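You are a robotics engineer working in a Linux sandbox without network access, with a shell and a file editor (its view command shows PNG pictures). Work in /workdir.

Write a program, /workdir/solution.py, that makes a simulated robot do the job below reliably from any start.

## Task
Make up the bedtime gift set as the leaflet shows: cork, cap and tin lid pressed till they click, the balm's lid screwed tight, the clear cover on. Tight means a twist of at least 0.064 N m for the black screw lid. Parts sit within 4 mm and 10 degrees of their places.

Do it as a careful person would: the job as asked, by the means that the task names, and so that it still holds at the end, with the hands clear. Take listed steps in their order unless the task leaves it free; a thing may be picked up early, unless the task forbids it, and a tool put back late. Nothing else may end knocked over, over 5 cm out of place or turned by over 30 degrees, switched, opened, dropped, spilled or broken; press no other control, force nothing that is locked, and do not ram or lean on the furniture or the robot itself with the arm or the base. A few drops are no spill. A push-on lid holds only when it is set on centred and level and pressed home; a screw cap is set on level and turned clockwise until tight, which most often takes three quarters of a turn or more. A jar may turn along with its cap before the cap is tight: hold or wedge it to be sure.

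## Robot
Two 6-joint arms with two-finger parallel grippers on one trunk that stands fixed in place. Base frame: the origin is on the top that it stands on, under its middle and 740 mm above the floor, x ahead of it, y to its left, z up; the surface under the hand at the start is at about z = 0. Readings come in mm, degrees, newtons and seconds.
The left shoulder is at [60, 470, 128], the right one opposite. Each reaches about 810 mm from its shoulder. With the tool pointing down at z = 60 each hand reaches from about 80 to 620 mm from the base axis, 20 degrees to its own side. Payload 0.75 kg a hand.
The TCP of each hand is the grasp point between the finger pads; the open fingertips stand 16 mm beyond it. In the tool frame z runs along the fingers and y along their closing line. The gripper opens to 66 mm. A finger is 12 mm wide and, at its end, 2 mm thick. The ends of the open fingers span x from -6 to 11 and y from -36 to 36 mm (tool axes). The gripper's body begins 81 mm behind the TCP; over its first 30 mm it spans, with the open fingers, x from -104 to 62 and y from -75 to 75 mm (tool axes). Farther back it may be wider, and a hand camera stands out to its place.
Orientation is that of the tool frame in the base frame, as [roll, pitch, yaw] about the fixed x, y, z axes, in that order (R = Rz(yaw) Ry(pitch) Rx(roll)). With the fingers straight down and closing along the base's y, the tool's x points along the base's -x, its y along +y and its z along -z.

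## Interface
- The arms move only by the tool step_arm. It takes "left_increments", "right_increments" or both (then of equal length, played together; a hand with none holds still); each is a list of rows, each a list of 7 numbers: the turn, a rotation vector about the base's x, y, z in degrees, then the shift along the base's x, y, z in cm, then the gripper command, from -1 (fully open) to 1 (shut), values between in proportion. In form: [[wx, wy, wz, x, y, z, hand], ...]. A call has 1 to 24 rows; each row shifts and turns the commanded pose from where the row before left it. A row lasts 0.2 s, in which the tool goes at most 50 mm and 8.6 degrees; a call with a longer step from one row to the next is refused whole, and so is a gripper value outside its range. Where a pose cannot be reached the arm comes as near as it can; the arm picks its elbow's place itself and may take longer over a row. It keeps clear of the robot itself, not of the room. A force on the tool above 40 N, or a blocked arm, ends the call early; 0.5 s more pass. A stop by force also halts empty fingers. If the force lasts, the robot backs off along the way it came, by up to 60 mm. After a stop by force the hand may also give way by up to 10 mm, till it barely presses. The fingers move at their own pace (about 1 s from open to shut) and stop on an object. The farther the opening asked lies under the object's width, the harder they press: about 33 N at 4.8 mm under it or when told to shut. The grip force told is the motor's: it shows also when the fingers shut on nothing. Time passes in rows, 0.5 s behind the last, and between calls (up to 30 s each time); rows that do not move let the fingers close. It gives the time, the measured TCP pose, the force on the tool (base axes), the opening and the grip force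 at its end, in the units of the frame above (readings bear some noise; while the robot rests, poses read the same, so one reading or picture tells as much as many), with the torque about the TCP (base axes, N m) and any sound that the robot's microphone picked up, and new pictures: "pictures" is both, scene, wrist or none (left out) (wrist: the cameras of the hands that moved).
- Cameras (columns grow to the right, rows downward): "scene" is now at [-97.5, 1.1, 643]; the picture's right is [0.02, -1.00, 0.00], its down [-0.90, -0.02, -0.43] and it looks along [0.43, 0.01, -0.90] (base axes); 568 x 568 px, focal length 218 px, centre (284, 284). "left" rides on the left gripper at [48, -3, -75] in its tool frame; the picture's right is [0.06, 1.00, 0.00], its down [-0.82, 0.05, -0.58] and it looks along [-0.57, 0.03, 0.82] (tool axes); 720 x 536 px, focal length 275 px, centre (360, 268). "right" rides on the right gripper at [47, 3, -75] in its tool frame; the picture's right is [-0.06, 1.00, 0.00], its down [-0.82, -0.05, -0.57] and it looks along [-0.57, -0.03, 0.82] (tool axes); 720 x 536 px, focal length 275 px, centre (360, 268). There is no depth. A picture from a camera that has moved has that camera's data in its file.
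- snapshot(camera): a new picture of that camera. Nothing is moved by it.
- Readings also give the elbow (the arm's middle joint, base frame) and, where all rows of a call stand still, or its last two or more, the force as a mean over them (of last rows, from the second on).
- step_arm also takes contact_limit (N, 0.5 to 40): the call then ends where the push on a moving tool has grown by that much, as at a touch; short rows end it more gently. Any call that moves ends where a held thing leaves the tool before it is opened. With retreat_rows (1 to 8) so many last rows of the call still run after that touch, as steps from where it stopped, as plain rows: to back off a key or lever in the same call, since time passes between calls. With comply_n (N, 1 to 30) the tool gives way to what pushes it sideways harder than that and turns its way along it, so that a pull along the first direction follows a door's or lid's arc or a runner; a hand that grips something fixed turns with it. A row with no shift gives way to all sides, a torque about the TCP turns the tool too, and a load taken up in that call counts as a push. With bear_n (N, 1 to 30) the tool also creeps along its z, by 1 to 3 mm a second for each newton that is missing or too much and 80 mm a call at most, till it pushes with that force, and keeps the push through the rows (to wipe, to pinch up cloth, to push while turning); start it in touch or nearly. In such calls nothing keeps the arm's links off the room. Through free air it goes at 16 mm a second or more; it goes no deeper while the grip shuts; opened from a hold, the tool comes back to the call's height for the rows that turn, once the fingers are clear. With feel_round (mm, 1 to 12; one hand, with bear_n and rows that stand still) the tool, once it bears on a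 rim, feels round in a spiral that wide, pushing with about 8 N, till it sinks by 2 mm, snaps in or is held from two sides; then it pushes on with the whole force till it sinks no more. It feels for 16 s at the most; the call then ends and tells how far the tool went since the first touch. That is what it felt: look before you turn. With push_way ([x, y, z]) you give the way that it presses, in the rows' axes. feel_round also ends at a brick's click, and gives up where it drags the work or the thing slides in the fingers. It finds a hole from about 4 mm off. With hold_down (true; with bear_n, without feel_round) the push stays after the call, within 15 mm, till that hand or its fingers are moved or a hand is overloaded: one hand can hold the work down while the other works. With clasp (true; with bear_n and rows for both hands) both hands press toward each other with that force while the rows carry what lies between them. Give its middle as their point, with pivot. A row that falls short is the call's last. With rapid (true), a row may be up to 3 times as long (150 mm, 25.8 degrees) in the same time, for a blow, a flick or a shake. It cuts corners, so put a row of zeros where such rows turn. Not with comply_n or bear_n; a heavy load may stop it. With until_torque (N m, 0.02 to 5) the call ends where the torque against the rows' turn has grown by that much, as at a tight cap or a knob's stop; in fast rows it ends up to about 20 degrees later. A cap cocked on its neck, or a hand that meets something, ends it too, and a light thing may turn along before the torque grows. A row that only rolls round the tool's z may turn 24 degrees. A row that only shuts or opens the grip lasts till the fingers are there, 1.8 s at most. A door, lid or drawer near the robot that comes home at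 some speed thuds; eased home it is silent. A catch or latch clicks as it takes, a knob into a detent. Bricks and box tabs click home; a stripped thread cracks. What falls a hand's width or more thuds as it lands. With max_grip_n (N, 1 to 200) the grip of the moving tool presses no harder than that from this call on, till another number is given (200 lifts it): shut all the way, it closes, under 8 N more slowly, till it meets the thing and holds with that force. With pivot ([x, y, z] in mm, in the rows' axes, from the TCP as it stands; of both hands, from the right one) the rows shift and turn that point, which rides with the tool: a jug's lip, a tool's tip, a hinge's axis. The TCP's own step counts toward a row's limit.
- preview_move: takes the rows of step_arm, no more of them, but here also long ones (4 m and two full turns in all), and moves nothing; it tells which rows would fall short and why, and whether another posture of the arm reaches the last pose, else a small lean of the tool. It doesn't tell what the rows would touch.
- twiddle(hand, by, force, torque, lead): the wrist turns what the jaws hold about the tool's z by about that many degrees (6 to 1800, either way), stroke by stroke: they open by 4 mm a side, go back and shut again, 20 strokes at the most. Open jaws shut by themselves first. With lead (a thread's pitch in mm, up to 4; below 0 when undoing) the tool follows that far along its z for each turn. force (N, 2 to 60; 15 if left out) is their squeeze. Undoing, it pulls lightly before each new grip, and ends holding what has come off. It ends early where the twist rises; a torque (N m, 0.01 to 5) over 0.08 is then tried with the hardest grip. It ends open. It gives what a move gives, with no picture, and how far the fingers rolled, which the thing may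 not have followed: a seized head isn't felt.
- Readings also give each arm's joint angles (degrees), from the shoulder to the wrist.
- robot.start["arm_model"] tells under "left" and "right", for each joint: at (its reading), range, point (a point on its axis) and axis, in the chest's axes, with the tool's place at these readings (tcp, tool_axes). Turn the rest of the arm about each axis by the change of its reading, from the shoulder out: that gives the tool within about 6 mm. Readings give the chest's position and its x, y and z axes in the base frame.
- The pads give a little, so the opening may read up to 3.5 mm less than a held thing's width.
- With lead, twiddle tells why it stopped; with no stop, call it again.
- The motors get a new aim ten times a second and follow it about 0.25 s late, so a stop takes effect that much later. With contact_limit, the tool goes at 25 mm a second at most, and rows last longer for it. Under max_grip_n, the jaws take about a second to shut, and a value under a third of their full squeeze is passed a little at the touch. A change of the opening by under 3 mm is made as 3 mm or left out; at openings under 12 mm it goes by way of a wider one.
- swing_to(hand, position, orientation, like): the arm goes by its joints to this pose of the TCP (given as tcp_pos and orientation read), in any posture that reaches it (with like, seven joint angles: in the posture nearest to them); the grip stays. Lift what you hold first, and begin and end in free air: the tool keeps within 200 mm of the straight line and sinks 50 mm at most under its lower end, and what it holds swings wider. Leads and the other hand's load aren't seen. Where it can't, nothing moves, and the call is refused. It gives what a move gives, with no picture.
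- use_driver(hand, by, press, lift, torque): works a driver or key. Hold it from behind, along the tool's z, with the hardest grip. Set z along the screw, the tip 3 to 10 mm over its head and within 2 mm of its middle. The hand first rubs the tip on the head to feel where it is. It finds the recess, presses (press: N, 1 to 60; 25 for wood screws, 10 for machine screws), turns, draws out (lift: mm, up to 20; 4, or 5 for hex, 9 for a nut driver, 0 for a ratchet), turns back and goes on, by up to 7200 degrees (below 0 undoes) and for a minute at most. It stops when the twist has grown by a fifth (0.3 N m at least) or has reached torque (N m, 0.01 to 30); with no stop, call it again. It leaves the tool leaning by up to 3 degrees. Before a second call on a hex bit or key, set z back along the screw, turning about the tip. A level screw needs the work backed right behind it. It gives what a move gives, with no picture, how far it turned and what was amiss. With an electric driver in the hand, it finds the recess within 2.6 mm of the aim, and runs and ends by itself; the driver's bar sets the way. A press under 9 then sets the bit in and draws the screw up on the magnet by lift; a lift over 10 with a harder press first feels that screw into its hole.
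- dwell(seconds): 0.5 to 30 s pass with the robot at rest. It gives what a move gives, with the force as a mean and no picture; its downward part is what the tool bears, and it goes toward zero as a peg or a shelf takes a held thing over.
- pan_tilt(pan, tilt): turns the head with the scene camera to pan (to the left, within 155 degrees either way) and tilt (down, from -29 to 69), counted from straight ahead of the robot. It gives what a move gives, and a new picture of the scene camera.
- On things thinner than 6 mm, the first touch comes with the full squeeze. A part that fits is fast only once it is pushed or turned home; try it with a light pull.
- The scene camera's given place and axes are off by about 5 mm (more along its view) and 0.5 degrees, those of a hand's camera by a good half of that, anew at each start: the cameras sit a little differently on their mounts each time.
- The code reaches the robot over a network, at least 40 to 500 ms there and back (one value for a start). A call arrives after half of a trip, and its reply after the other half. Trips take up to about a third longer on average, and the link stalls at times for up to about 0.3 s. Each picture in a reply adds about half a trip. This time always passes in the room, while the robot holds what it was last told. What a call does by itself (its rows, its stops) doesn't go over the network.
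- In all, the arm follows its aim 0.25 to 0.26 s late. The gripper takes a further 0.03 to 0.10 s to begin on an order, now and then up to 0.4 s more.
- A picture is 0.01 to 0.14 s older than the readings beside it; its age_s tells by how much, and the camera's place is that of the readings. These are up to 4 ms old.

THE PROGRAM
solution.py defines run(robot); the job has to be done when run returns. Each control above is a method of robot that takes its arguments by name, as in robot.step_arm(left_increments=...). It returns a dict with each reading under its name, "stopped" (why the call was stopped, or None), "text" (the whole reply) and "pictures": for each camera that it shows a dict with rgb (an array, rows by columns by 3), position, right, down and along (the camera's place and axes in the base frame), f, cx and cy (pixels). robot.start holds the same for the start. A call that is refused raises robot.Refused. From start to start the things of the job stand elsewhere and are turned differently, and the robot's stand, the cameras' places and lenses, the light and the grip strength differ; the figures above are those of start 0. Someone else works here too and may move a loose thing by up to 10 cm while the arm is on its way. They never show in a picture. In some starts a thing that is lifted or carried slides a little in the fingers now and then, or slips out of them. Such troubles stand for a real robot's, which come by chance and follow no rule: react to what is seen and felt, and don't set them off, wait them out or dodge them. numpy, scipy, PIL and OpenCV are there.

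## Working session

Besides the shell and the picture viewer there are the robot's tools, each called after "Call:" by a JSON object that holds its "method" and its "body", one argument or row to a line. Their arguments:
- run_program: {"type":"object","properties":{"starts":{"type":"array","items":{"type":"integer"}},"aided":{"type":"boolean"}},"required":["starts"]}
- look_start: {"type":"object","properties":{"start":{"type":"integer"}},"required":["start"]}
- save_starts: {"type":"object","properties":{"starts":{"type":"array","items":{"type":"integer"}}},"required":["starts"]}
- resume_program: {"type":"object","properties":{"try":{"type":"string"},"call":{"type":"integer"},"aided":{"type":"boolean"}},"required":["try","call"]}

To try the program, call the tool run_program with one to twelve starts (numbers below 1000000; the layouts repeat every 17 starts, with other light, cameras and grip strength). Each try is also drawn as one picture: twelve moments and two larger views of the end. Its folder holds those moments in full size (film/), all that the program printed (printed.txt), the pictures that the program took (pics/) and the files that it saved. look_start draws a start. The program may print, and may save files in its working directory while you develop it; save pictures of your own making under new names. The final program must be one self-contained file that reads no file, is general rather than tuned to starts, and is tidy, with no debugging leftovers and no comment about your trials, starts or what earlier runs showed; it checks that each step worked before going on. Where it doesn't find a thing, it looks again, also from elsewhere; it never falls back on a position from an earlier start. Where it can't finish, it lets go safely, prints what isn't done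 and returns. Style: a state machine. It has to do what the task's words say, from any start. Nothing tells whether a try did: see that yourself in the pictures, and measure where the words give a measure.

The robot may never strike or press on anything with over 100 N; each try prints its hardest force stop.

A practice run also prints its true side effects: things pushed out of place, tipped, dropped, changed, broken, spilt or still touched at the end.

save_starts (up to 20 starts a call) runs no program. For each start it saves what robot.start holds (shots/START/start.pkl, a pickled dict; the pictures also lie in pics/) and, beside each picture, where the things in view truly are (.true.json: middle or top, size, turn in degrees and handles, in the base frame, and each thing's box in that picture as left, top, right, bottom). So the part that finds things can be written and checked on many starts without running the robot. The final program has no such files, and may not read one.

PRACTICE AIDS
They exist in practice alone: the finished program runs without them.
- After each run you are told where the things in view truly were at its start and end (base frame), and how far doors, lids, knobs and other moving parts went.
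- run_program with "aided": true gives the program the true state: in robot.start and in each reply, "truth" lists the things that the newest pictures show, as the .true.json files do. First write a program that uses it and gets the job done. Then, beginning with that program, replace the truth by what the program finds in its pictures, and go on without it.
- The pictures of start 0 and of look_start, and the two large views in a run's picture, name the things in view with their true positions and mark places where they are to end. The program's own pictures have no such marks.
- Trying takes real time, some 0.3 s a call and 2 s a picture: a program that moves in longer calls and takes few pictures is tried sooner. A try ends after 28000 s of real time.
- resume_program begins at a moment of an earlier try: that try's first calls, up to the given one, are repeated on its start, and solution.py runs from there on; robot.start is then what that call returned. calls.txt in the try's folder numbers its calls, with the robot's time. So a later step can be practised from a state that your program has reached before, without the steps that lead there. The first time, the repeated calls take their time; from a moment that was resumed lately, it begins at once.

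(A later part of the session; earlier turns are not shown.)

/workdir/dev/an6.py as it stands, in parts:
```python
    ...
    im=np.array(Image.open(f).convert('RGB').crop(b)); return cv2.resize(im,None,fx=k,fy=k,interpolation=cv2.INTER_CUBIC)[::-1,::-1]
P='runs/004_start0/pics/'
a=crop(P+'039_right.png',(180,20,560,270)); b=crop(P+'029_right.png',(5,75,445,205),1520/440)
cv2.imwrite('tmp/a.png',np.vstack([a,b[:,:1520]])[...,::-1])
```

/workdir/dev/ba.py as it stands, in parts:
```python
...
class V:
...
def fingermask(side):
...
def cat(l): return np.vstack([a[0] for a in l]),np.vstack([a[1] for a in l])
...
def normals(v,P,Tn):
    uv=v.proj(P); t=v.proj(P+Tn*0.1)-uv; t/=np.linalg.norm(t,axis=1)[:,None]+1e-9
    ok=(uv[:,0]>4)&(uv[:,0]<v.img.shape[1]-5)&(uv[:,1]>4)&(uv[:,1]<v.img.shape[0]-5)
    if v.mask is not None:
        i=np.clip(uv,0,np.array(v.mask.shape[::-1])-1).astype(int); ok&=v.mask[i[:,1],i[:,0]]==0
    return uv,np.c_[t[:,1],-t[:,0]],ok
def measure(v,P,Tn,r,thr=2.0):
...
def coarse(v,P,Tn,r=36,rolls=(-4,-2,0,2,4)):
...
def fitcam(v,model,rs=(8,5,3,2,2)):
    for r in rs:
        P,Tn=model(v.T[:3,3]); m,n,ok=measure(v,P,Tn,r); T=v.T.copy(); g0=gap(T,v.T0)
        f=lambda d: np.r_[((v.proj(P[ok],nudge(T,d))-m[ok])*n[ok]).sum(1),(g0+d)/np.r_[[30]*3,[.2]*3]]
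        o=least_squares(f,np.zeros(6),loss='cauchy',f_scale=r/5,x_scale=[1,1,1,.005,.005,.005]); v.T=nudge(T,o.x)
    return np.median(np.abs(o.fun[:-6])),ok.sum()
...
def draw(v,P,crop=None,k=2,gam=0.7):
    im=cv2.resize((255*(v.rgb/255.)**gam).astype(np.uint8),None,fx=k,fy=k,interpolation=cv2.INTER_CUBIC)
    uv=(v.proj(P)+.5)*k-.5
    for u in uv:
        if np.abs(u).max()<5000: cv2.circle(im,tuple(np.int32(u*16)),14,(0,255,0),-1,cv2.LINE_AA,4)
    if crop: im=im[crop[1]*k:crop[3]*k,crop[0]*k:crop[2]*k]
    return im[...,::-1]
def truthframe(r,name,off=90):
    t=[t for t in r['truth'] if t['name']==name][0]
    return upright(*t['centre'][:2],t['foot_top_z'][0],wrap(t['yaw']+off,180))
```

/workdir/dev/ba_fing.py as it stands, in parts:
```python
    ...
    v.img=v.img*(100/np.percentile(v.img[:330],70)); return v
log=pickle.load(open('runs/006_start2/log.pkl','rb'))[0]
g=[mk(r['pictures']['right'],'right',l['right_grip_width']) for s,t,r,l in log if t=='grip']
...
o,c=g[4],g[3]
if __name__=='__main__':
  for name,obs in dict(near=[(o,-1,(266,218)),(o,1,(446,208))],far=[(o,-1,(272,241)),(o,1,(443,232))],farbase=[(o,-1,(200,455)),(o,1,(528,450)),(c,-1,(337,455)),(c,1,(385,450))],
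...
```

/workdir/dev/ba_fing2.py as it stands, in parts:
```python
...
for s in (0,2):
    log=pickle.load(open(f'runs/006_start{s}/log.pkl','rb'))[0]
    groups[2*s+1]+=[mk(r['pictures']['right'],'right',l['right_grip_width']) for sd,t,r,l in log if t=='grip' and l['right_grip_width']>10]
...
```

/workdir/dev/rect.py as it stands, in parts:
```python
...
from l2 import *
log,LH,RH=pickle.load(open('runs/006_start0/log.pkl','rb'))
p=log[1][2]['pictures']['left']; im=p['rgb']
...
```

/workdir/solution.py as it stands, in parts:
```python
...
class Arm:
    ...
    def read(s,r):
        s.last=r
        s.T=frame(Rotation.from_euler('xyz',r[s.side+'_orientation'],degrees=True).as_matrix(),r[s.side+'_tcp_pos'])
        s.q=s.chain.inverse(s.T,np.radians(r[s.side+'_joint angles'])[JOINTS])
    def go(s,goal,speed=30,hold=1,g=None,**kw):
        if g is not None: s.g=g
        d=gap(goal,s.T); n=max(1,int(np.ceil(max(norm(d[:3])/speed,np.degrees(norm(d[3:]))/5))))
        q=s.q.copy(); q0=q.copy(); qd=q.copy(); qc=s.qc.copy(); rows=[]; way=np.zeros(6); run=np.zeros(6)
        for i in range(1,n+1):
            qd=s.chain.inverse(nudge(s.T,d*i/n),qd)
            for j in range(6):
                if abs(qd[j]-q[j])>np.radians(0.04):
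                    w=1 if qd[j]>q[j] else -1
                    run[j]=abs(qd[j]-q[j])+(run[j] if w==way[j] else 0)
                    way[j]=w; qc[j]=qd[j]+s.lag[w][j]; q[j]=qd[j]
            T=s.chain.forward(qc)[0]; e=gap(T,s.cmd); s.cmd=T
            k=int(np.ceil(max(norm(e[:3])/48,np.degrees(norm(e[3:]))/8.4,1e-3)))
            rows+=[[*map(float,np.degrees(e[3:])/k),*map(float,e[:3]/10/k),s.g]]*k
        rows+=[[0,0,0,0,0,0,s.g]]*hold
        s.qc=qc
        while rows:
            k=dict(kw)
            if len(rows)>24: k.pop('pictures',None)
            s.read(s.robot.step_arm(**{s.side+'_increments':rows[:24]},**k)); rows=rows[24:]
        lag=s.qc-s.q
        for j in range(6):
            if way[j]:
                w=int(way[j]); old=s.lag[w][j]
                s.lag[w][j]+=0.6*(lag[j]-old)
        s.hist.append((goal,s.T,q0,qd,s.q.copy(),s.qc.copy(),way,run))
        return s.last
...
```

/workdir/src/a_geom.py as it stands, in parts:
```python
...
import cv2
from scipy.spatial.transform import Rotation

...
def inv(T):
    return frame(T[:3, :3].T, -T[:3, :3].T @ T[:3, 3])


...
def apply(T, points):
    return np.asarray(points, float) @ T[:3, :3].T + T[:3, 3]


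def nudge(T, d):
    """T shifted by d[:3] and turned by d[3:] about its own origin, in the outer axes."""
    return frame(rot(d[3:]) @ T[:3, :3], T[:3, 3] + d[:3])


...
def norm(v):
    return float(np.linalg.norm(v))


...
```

```bash
cd /workdir
cat > src/b_shapes.py <<'E'

# ---------------------------------------------------------------- shapes

class Solid:
    """A convex body of one colour."""

    def __init__(self, corners, colour=None):
        self.corners = np.asarray(corners, float)
        self.colour = colour
        hull = ConvexHull(self.corners)
        self.faces = hull.equations
        self.planes = np.unique(np.round(self.faces, 4), axis=0)
        edges = [(*np.delete(face, k), i, j)
                 for i, face in enumerate(hull.simplices) for k, j in enumerate(hull.neighbors[i])
                 if i < j and self.faces[i, :3] @ self.faces[j, :3] < 0.99999]
        self.edges = np.array(edges)
        self.middle = (self.corners.min(0) + self.corners.max(0)) / 2
        self.radius = np.linalg.norm(self.corners - self.middle, axis=1).max()

    def outline(self, eye):
        """The segments of its silhouette as seen from eye."""
        front = self.faces[:, :3] @ eye + self.faces[:, 3] > 0
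        rim = self.edges[front[self.edges[:, 2]] != front[self.edges[:, 3]]]
        return self.corners[rim[:, :2]]

    def crosses(self, eye, points, grow, beyond=1.0):
        """Which rays from eye to the points (prolonged by the factor beyond) meet it."""
        rays = points - eye
        to_middle = self.middle - eye
        miss = np.linalg.norm(np.cross(rays, to_middle), axis=1) / np.linalg.norm(rays, axis=1)
        near = miss < self.radius + abs(grow)
        start = self.planes[:, :3] @ eye + self.planes[:, 3] - grow
        slope = rays[near] @ self.planes[:, :3].T
        at = -start / np.where(np.abs(slope) < 1e-9, 1e-9, slope)
        enter = np.where(slope < 0, at, 0).max(1, initial=0)
        leave = np.where(slope >= 0, at, beyond).min(1, initial=beyond)
        near[near] = enter < leave
        return near

    def distance(self, points):
        return (points @ self.planes[:, :3].T + self.planes[:, 3]).max(1)


class Shape:
    """Convex solids, whose outlines show in a picture, and marks: other lines that show."""

    def __init__(self, solids, marks=(), outlined=True, period=0):
        self.solids = solids
        self.marks = np.vstack(marks) if marks else np.zeros((0, 2, 3))
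        self.outlined = outlined
        self.period = period  # the least turn that leaves it the same; 0 for a round thing
        corners = np.vstack([s.corners for s in solids])
        self.height = corners[:, 2].max()
        self.radius = np.linalg.norm(corners[:, :2], axis=1).max()

    def hides(self, eye, points, grow):
        return np.any([s.crosses(eye, points, grow) for s in self.solids], axis=0)

    def edges(self, eye, step):
        """Points, step radians apart, on the lines seen from eye, and the lines' ways there."""
        points, ways = spread(self.marks, eye, step)
        found = [(points, ways, ~self.hides(eye, points, -0.2))]
        for solid in self.solids if self.outlined else ():
            points, ways = spread(solid.outline(eye), eye, step)
            seen = np.ones(len(points), bool)
            for other in self.solids:
                if other is not solid:
                    same = other.colour == solid.colour
                    seen &= ~other.crosses(eye, points, 0.2, 9.0 if same else 1.0)
            found.append((points, ways, seen))
        return np.vstack([p[s] for p, _, s in found]), np.vstack([w[s] for _, w, s in found])


def spread(segments, eye, step):
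    spans = segments[:, 1] - segments[:, 0]
    rays = segments.mean(1) - eye
    angles = np.linalg.norm(np.cross(spans, rays), axis=1) / (rays ** 2).sum(1) + 1e-12
    ends = np.cumsum(angles)
    at = np.arange(step / 2, angles.sum(), step)
    i = np.minimum(np.searchsorted(ends, at), len(ends) - 1)
    points = segments[i, 1] - spans[i] * ((ends[i] - at) / angles[i])[:, None]
    return points, spans[i] / np.linalg.norm(spans[i], axis=1)[:, None]


def circle(r, z, x=0.0, y=0.0, n=40):
    a = np.arange(n) * 2 * np.pi / n
    return np.c_[x + r * np.cos(a), y + r * np.sin(a), np.full(n, z)]


def oblong(a, b, z, x=0.0, y=0.0, r=0.0):
    """The corners of a rectangle of a by b, rounded by r."""
    return np.array([(x + sx * (a / 2 - r) + r * np.cos(t), y + sy * (b / 2 - r) + r * np.sin(t), z)
                     for k, (sx, sy) in enumerate([(1, 1), (-1, 1), (-1, -1), (1, -1)])
                     for t in (k + np.linspace(0, 1, 4 if r else 1)) * np.pi / 2])


def loop(points):
    return np.stack([points, np.roll(points, -1, axis=0)], axis=1)


def lathe(colour, *profile):
    return Solid(np.vstack([circle(r, z) for r, z in profile]), colour)


def block(colour, a, b, low, high, r=0.0):
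    rings = [oblong(a - 2 * inset, b - 2 * inset, z, r=max(r - inset, 0))
             for inset, rise in ([(r, 0), (0.3 * r, 0.3 * r), (0, r)] if r else [(0, 0)])
             for z in (low + rise, high - rise)]
    return Solid(np.vstack(rings), colour)

E
sed -i 's/^from scipy.spatial.transform import Rotation/from scipy.spatial import ConvexHull\nfrom scipy.spatial.transform import Rotation/' src/a_geom.py
cd dev; cat > ba_goods.py <<'E'
from ba import *
from scipy.spatial import cKDTree
exec(open('../src/b_shapes.py').read(),globals()); from scipy.spatial import ConvexHull
DEF={
'bath salts jar':(lambda p:Shape([lathe('w',(p.r-p.c,0),(p.r,p.c),(p.r,p.z1),(p.n,p.z2)),lathe('w',(p.n,p.z2),(p.n,p.h))],[loop(circle(p.m,p.h))]),dict(r=21,c=1,z1=54,z2=57,n=18.5,h=64,m=14.5)),
'pillow mist bottle':(lambda p:Shape([lathe('b',(p.r-p.c,0),(p.r,p.c),(p.r,p.z1),(p.r2,p.z2)),lathe('g',(p.n,p.z2),(p.n,p.z3)),lathe('w',(p.m,p.z3),(p.m,p.h))]),dict(r=16,c=1,z1=68,r2=13,z2=72,n=9.5,z3=82,m=6,h=90)),
'travel candle tin':(lambda p:Shape([lathe('c',(p.r-p.c,0),(p.r,p.c),(p.r,p.z1)),lathe('c',(p.n,p.z1),(p.n,p.h))],[loop(circle(p.m,p.h))]),dict(r=25,c=1,z1=41,n=23.5,h=48,m=22)),
'purple roll-on oil':(lambda p:Shape([lathe('c',(p.r-p.c,0),(p.r,p.c),(p.r,46),(p.n,p.h-p.d),(p.n-p.d,p.h))]),dict(r=11,c=1,n=10.7,d=1,h=70)),
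'green roll-on oil':(lambda p:Shape([lathe('c',(p.r-p.c,0),(p.r,p.c),(p.r,46),(p.n,p.h-p.d),(p.n-p.d,p.h))]),dict(r=11,c=1,n=10.7,d=1,h=70)),
'square balm jar':(lambda p:Shape([block('y',p.a,p.a,0,p.z1,p.c),lathe('y',(p.n,p.z1),(p.n,p.h))],[loop(circle(p.m,p.h))]),dict(a=36,z1=37,c=2,n=14.5,h=45,m=12)),
'teal tea caddy':(lambda p:Shape([block('t',p.a,p.b,0,p.z1+2,p.c),block('s',p.a2,p.b2,p.z1,p.h,p.c)]),dict(a=40,b=28,z1=51,c=2,a2=40.3,b2=28.3,h=60)),
'cork stopper':(lambda p:Shape([lathe('k',(p.n,0),(p.n2,p.z1)),lathe('k',(p.r,p.z1),(p.r,p.h-p.d),(p.r-p.d,p.h))]),dict(n=14,n2=14,z1=9,r=18,h=20.5,d=1)),
'white spray cap':(lambda p:Shape([lathe('w',(p.r,0),(p.n,p.h-p.d),(p.n-p.d,p.h))]),dict(r=12.5,n=12.5,h=25,d=1)),
'copper tin lid':(lambda p:Shape([lathe('w',(p.r,0),(p.r,p.h-p.d),(p.r-p.d,p.h))]),dict(r=26,h=12,d=1)),
'black screw lid':(lambda p:Shape([lathe('w',(p.r,0),(p.r,p.h))],[loop(circle(p.m,p.h))]),dict(r=17,h=13,m=16.8)),
}
from types import SimpleNamespace as NS
def mk(n,p=None): return DEF[n][0](NS(**(p or DEF[n][1])))
def wedges(v,n,step=3/275,sh=None,T=None,occl=True):
    T=v.poses[n] if T is None else T; sh=sh or SH[n]
    P,W=sh.edges(apply(inv(T),v.T[:3,3]),step); P=apply(T,P); W=W@T[:3,:3].T; ok=np.ones(len(P),bool)
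    if occl:
        for m in v.poses:
            if m!=n: I=inv(v.poses[m]); ok&=~SH[m].hides(apply(I,v.T[:3,3]),apply(I,P),1.)
    return P[ok],W[ok]
def allw(v): return cat([wedges(v,n) for n in v.poses])
def icp(v,n,m,nn,sh,T):
    P,W=wedges(v,n,0.7/275,sh,T,False); uv,N,_=normals(v,P,W); i=cKDTree(uv).query(m)[1]
    return ((uv[i]-m)*N[i]).sum(1)*np.sign((N[i]*nn).sum(1))
SH={n:mk(n) for n in DEF}
if __name__=='__main__':
    vs=[];PO={}
    for s,f in ((0,'006_start0'),(2,'006_start2'),(0,'004_start0')):
        log=pickle.load(open(f'runs/{f}/log.pkl','rb'))
        rs=[r for sd,t,r,l in log[0] if t=='goods'] if f[2]=='6' else [r for sd,r in log if sd=='right'][:7]
        PO.setdefault(s,{n:truthframe(pickle.load(open(f'runs/006_start{s}/log.pkl','rb'))[0][33][2],n) for n in DEF})
        for r in rs:
            v=V(r['pictures']['right']); v.mask=fingermask('right'); v.poses=PO[s]; v.s=s
            coarse(v,*allw(v),r=30,rolls=(-3,0,3)); fitcam(v,lambda e:allw(v),(6,4,3)); vs.append(v)
    for r in (4,3,2.5,2,2):
        for n in DEF:
            p=DEF[n][1]; keys=list(p); obs=[]
            for v in vs:
                P,W=wedges(v,n)
                if len(P): m,nn,ok=measure(v,P,W,r); obs.append((v,m[ok],nn[ok]))
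            obs=[o for o in obs if len(o[1])>10]
            def res(d):
                sh=mk(n,{k:p[k]+d[i] for i,k in enumerate(keys)}); g=d[len(keys):]
                return np.concatenate([icp(v,n,m,nn,sh,nudge(v.poses[n],np.r_[g[(v.s>0)*3:][:2],0,0,0,g[(v.s>0)*3+2]/30])) for v,m,nn in obs])
            K=len(keys)+6; e=res(np.zeros(K)); J=np.array([np.clip((res(np.eye(K)[k]*.1)-e)/.1,-5,5) for k in range(K)]).T
            d=np.zeros(K); lam=np.diag([300 if k=='h' else 3 for k in keys]+[3]*6)
            for it in range(6): w=1/(1+((e+J@d)/(r/5))**2); d=-np.linalg.solve(J.T@(J*w[:,None])+lam,J.T@(w*e))
            for i,k in enumerate(keys): p[k]=round(float(max(.15,p[k]+d[i])),2)
            g=d[len(keys):]
            for s in PO: PO[s][n]=nudge(PO[s][n],np.r_[g[(s>0)*3:][:2],0,0,0,g[(s>0)*3+2]/30])
            SH[n]=mk(n)
            if r==2: print(n,p,round(np.median(np.abs(e)),2))
        for v in vs: fitcam(v,lambda e:allw(v),(r,))
    pickle.dump(({n:DEF[n][1] for n in DEF},vs),open('tmp/goods.pkl','wb'))
    cv2.imwrite('tmp/a.png',np.vstack([draw(v,allw(v)[0],c,3,.8) for v,c in ((vs[-1],(150,10,620,230)),(vs[17],(150,0,620,230)))]))
E
time python3 ba_goods.py | tail -11
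```

```text
bath salts jar {'r': 21.16, 'c': 2.45, 'z1': 51.34, 'z2': 57.13, 'n': 18.12, 'h': 64.27, 'm': 14.25} 0.11
pillow mist bottle {'r': 15.98, 'c': 2.51, 'z1': 66.02, 'r2': 11.54, 'z2': 72.43, 'n': 9.12, 'z3': 82.32, 'm': 5.99, 'h': 89.86} 0.31
travel candle tin {'r': 25.03, 'c': 1.66, 'z1': 41.35, 'n': 23.07, 'h': 48.01, 'm': 22.27} 0.22
purple roll-on oil {'r': 10.84, 'c': 0.92, 'n': 10.4, 'd': 0.59, 'h': 70.01} 0.28
green roll-on oil {'r': 10.82, 'c': 1.2, 'n': 10.38, 'd': 0.67, 'h': 70.02} 0.27
square balm jar {'a': 36.18, 'z1': 37.23, 'c': 3.41, 'n': 13.71, 'h': 44.47, 'm': 11.37} 0.16
teal tea caddy {'a': 39.11, 'b': 28.03, 'z1': 51.12, 'c': 2.33, 'a2': 40.69, 'b2': 24.98, 'h': 60.15} 0.28
cork stopper {'n': 13.17, 'n2': 14.0, 'z1': 7.79, 'r': 18.08, 'h': 20.5, 'd': 1.2} 0.08
white spray cap {'r': 12.45, 'n': 12.62, 'h': 25.0, 'd': 0.87} 0.1
copper tin lid {'r': 25.41, 'h': 12.0, 'd': 0.15} 0.32
black screw lid {'r': 17.07, 'h': 13.05, 'm': 16.4} 0.32
real	0m50.456s
user	0m49.459s
sys	0m2.643s
```

View /workdir/tmp/a.png

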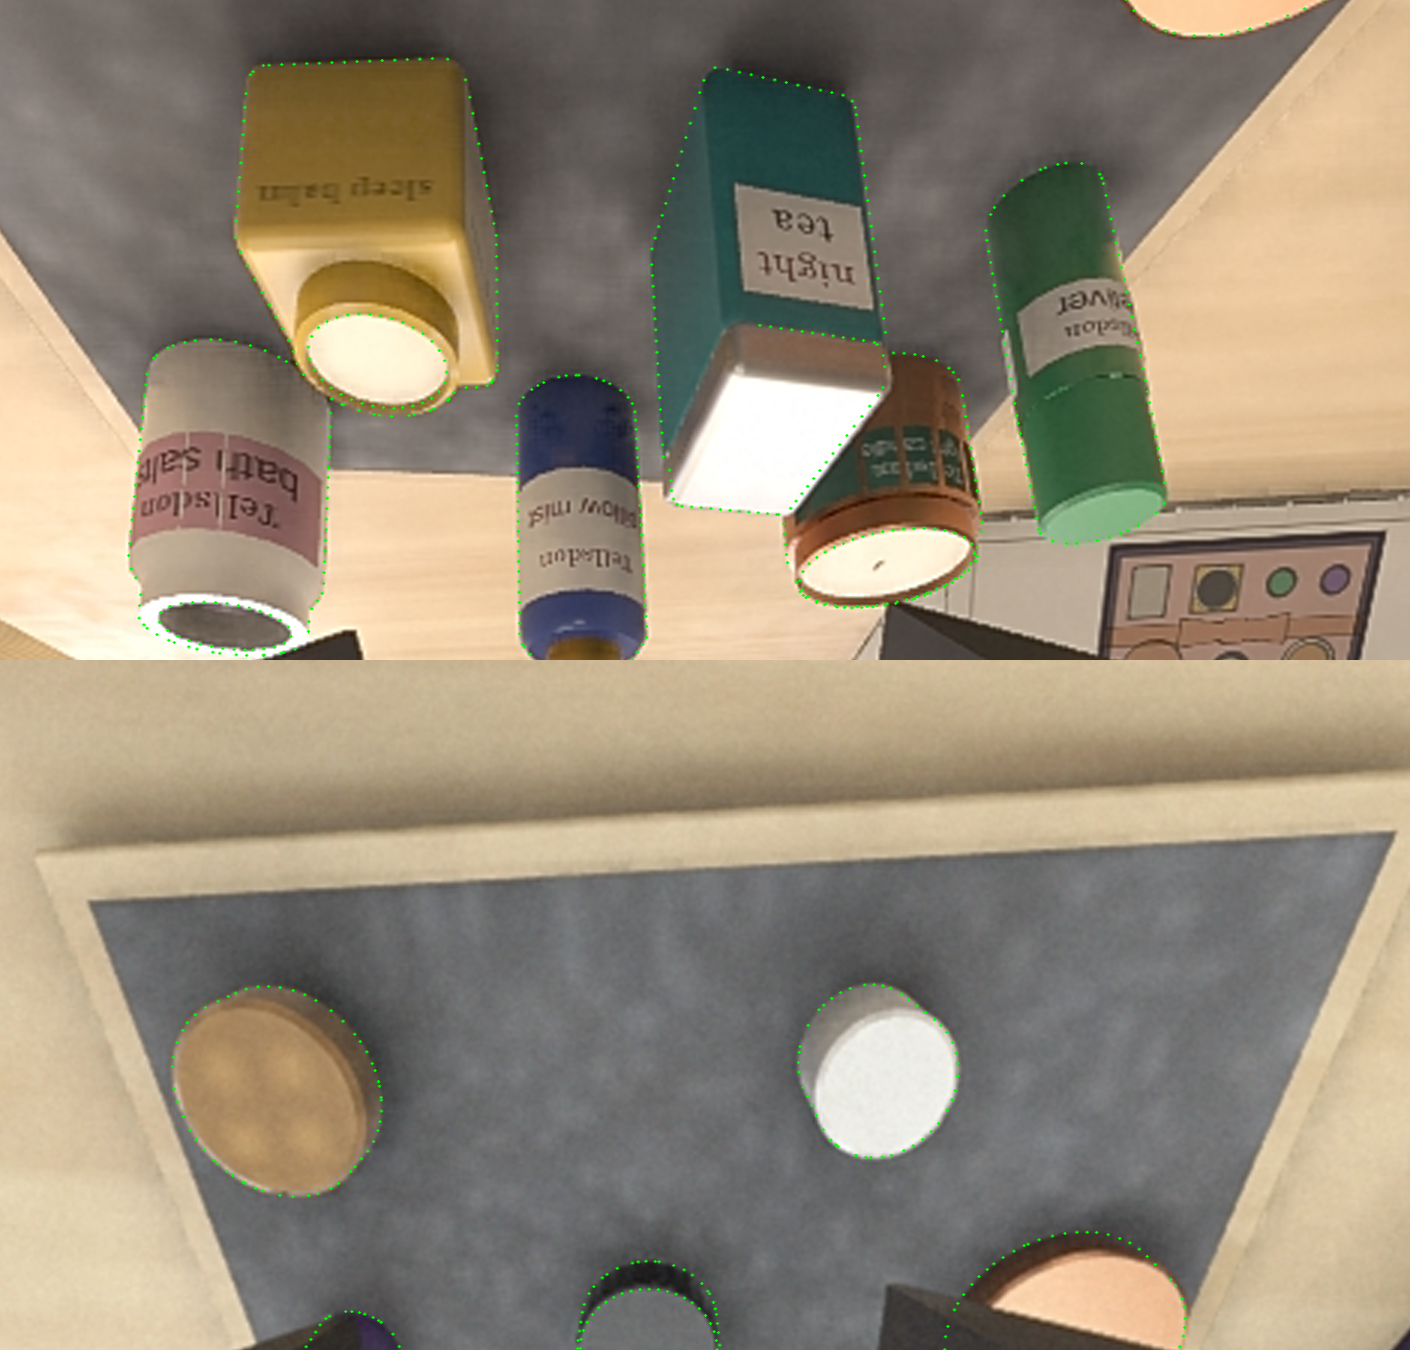

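```bash
cd /workdir; ls -la . src dev tmp runs; cat src/a_geom.py src/b_shapes.py
```

```text
.:
total 52
drwxr-xr-x  9 agent agent 4096 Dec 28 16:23 .
drwxr-xr-x 22 root  root  4096 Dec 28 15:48 ..
drwxr-xr-x  2 agent agent 4096 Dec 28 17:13 dev
drwxr-xr-x  2 agent agent 4096 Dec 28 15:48 pics
drwxr-xr-x 15 agent agent 4096 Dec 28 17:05 runs
drwxr-xr-x 19 agent agent 4096 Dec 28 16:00 shots
-rw-r--r--  1 agent agent 7177 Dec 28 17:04 solution.py
drwxr-xr-x  2 agent agent 4096 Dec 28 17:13 src
drwxr-xr-x  3 agent agent 4096 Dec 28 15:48 start0
drwxr-xr-x  2 agent agent 4096 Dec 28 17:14 tmp

dev:
total 112
drwxr-xr-x 2 agent agent 4096 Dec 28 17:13 .
drwxr-xr-x 9 agent agent 4096 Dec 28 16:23 ..
-rw-r--r-- 1 agent agent 1431 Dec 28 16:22 an1.py
-rw-r--r-- 1 agent agent  596 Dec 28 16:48 an2.py
-rw-r--r-- 1 agent agent  428 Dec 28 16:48 an3.py
-rw-r--r-- 1 agent agent 1644 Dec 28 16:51 an4.py
-rw-r--r-- 1 agent agent  724 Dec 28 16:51 an5.py
-rw-r--r-- 1 agent agent  373 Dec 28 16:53 an6.py
-rw-r--r-- 1 agent agent  927 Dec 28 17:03 an7.py
-rw-r--r-- 1 agent agent  783 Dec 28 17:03 an8.py
-rw-r--r-- 1 agent agent  241 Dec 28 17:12 an9.py
-rw-r--r-- 1 agent agent 5850 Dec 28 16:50 ba.py
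-rw-r--r-- 1 agent agent 1689 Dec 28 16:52 ba_fing.py
-rw-r--r-- 1 agent agent 2627 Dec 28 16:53 ba_fing2.py
-rw-r--r-- 1 agent agent 1253 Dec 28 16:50 ba_foam.py
-rw-r--r-- 1 agent agent 4551 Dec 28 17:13 ba_goods.py
-rw-r--r-- 1 agent agent 1172 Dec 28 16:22 kin.py
-rw-r--r-- 1 agent agent 4771 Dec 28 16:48 l2.py
-rw-r--r-- 1 agent agent 1498 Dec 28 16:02 lib0.py
-rw-r--r-- 1 agent agent 1325 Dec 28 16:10 lib1.py
-rw-r--r-- 1 agent agent 3293 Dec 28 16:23 lib2.py
-rw-r--r-- 1 agent agent  757 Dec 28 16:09 mont.py
-rw-r--r-- 1 agent agent  754 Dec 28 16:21 plot.py
-rw-r--r-- 1 agent agent 1046 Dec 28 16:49 rect.py
lrwxrwxrwx 1 agent agent    7 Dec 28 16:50 runs -> ../runs
lrwxrwxrwx 1 agent agent    8 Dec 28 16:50 shots -> ../shots
-rw-r--r-- 1 agent agent  952 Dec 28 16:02 tab.py
lrwxrwxrwx 1 agent agent    6 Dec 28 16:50 tmp -> ../tmp

runs:
total 60
drwxr-xr-x 15 agent agent 4096 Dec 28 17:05 .
drwxr-xr-x  9 agent agent 4096 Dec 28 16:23 ..
drwxr-xr-x  3 agent agent 4096 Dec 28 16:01 002_start1
drwxr-xr-x  4 agent agent 4096 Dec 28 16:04 003_start0
drwxr-xr-x  4 agent agent 4096 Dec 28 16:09 004_start0
drwxr-xr-x  4 agent agent 4096 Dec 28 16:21 005_start0
drwxr-xr-x  4 agent agent 4096 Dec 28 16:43 006_start0
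drwxr-xr-x  4 agent agent 4096 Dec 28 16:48 006_start2
drwxr-xr-x  4 agent agent 4096 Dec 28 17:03 007_start0
drwxr-xr-x  4 agent agent 4096 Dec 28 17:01 007_start1
drwxr-xr-x  4 agent agent 4096 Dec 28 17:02 007_start2
drwxr-xr-x  4 agent agent 4096 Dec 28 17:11 008_start0
drwxr-xr-x  4 agent agent 4096 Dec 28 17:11 008_start1
drwxr-xr-x  4 agent agent 4096 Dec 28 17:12 008_start2
drwxr-xr-x  4 agent agent 4096 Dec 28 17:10 008_start3

src:
total 20
drwxr-xr-x 2 agent agent 4096 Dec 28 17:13 .
drwxr-xr-x 9 agent agent 4096 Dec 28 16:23 ..
-rw-r--r-- 1 agent agent 1515 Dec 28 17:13 a_geom.py
-rw-r--r-- 1 agent agent 4883 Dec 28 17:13 b_shapes.py

tmp:
total 192632
drwxr-xr-x 2 agent agent      4096 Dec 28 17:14 .
drwxr-xr-x 9 agent agent      4096 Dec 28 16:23 ..
-rw-r--r-- 1 agent agent   1751101 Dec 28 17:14 a.png
-rw-r--r-- 1 agent agent   3923567 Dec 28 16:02 all.png
-rw-r--r-- 1 agent agent    128226 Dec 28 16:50 foamcams.pkl
-rw-r--r-- 1 agent agent 191438282 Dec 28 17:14 goods.pkl
import numpy as np
import cv2
from scipy.spatial import ConvexHull
from scipy.spatial.transform import Rotation


# ---------------------------------------------------------------- geometry

def rot(w):
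    """Rotation matrix of a rotation vector (radians)."""
    return cv2.Rodrigues(np.asarray(w, float))[0]


def rotvec(R):
    return Rotation.from_matrix(R).as_rotvec()


def frame(R=None, p=(0, 0, 0)):
    T = np.eye(4)
    if R is not None:
        T[:3, :3] = R
    T[:3, 3] = p
    return T


def inv(T):
    return frame(T[:3, :3].T, -T[:3, :3].T @ T[:3, 3])


def shift(x, y, z):
    return frame(None, (x, y, z))


def turn(axis, degrees):
    return frame(rot(np.eye(3)["xyz".index(axis)] * np.radians(degrees)))


def apply(T, points):
    return np.asarray(points, float) @ T[:3, :3].T + T[:3, 3]


def nudge(T, d):
    """T shifted by d[:3] and turned by d[3:] about its own origin, in the outer axes."""
    return frame(rot(d[3:]) @ T[:3, :3], T[:3, 3] + d[:3])


def gap(A, B):
    """The nudge that takes B to A."""
    return np.r_[A[:3, 3] - B[:3, 3], rotvec(A[:3, :3] @ B[:3, :3].T)]


def yaw_of(T):
    return np.degrees(np.arctan2(T[1, 0], T[0, 0]))


def tilt_of(T):
    return np.degrees(np.arccos(np.clip(T[2, 2], -1, 1)))


def upright(x, y, z, yaw=0.0):
    return shift(x, y, z) @ turn("z", yaw)


def wrap(degrees, period=360.0):
    return (degrees + period / 2) % period - period / 2


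def norm(v):
    return float(np.linalg.norm(v))


DOWN = frame(np.diag([-1.0, 1.0, -1.0]))


# ---------------------------------------------------------------- shapes

class Solid:
    """A convex body of one colour."""

    def __init__(self, corners, colour=None):
        self.corners = np.asarray(corners, float)
        self.colour = colour
        hull = ConvexHull(self.corners)
        self.faces = hull.equations
        self.planes = np.unique(np.round(self.faces, 4), axis=0)
        edges = [(*np.delete(face, k), i, j)
                 for i, face in enumerate(hull.simplices) for k, j in enumerate(hull.neighbors[i])
                 if i < j and self.faces[i, :3] @ self.faces[j, :3] < 0.99999]
        self.edges = np.array(edges)
        self.middle = (self.corners.min(0) + self.corners.max(0)) / 2
        self.radius = np.linalg.norm(self.corners - self.middle, axis=1).max()

    def outline(self, eye):
        """The segments of its silhouette as seen from eye."""
        front = self.faces[:, :3] @ eye + self.faces[:, 3] > 0
        rim = self.edges[front[self.edges[:, 2]] != front[self.edges[:, 3]]]
        return self.corners[rim[:, :2]]

    def crosses(self, eye, points, grow, beyond=1.0):
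        """Which rays from eye to the points (prolonged by the factor beyond) meet it."""
        rays = points - eye
        to_middle = self.middle - eye
        miss = np.linalg.norm(np.cross(rays, to_middle), axis=1) / np.linalg.norm(rays, axis=1)
        near = miss < self.radius + abs(grow)
        start = self.planes[:, :3] @ eye + self.planes[:, 3] - grow
        slope = rays[near] @ self.planes[:, :3].T
        at = -start / np.where(np.abs(slope) < 1e-9, 1e-9, slope)
        enter = np.where(slope < 0, at, 0).max(1, initial=0)
        leave = np.where(slope >= 0, at, beyond).min(1, initial=beyond)
        near[near] = enter < leave
        return near

    def distance(self, points):
        return (points @ self.planes[:, :3].T + self.planes[:, 3]).max(1)


class Shape:
    """Convex solids, whose outlines show in a picture, and marks: other lines that show."""

    def __init__(self, solids, marks=(), outlined=True, period=0):
        self.solids = solids
        self.marks = np.vstack(marks) if marks else np.zeros((0, 2, 3))
        self.outlined = outlined
        self.period = period  # the least turn that leaves it the same; 0 for a round thing
        corners = np.vstack([s.corners for s in solids])
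        self.height = corners[:, 2].max()
        self.radius = np.linalg.norm(corners[:, :2], axis=1).max()

    def hides(self, eye, points, grow):
        return np.any([s.crosses(eye, points, grow) for s in self.solids], axis=0)

    def edges(self, eye, step):
        """Points, step radians apart, on the lines seen from eye, and the lines' ways there."""
        points, ways = spread(self.marks, eye, step)
        found = [(points, ways, ~self.hides(eye, points, -0.2))]
        for solid in self.solids if self.outlined else ():
            points, ways = spread(solid.outline(eye), eye, step)
            seen = np.ones(len(points), bool)
            for other in self.solids:
                if other is not solid:
                    same = other.colour == solid.colour
                    seen &= ~other.crosses(eye, points, 0.2, 9.0 if same else 1.0)
            found.append((points, ways, seen))
        return np.vstack([p[s] for p, _, s in found]), np.vstack([w[s] for _, w, s in found])


def spread(segments, eye, step):
    spans = segments[:, 1] - segments[:, 0]
    rays = segments.mean(1) - eye
    angles = np.linalg.norm(np.cross(spans, rays), axis=1) / (rays ** 2).sum(1) + 1e-12
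    ends = np.cumsum(angles)
    at = np.arange(step / 2, angles.sum(), step)
    i = np.minimum(np.searchsorted(ends, at), len(ends) - 1)
    points = segments[i, 1] - spans[i] * ((ends[i] - at) / angles[i])[:, None]
    return points, spans[i] / np.linalg.norm(spans[i], axis=1)[:, None]


def circle(r, z, x=0.0, y=0.0, n=40):
    a = np.arange(n) * 2 * np.pi / n
    return np.c_[x + r * np.cos(a), y + r * np.sin(a), np.full(n, z)]


def oblong(a, b, z, x=0.0, y=0.0, r=0.0):
    """The corners of a rectangle of a by b, rounded by r."""
    return np.array([(x + sx * (a / 2 - r) + r * np.cos(t), y + sy * (b / 2 - r) + r * np.sin(t), z)
                     for k, (sx, sy) in enumerate([(1, 1), (-1, 1), (-1, -1), (1, -1)])
                     for t in (k + np.linspace(0, 1, 4 if r else 1)) * np.pi / 2])


def loop(points):
    return np.stack([points, np.roll(points, -1, axis=0)], axis=1)


def lathe(colour, *profile):
    return Solid(np.vstack([circle(r, z) for r, z in profile]), colour)


def block(colour, a, b, low, high, r=0.0):
    rings = [oblong(a - 2 * inset, b - 2 * inset, z, r=max(r - inset, 0))
             for inset, rise in ([(r, 0), (0.3 * r, 0.3 * r), (0, r)] if r else [(0, 0)])
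             for z in (low + rise, high - rise)]
    return Solid(np.vstack(rings), colour)
```

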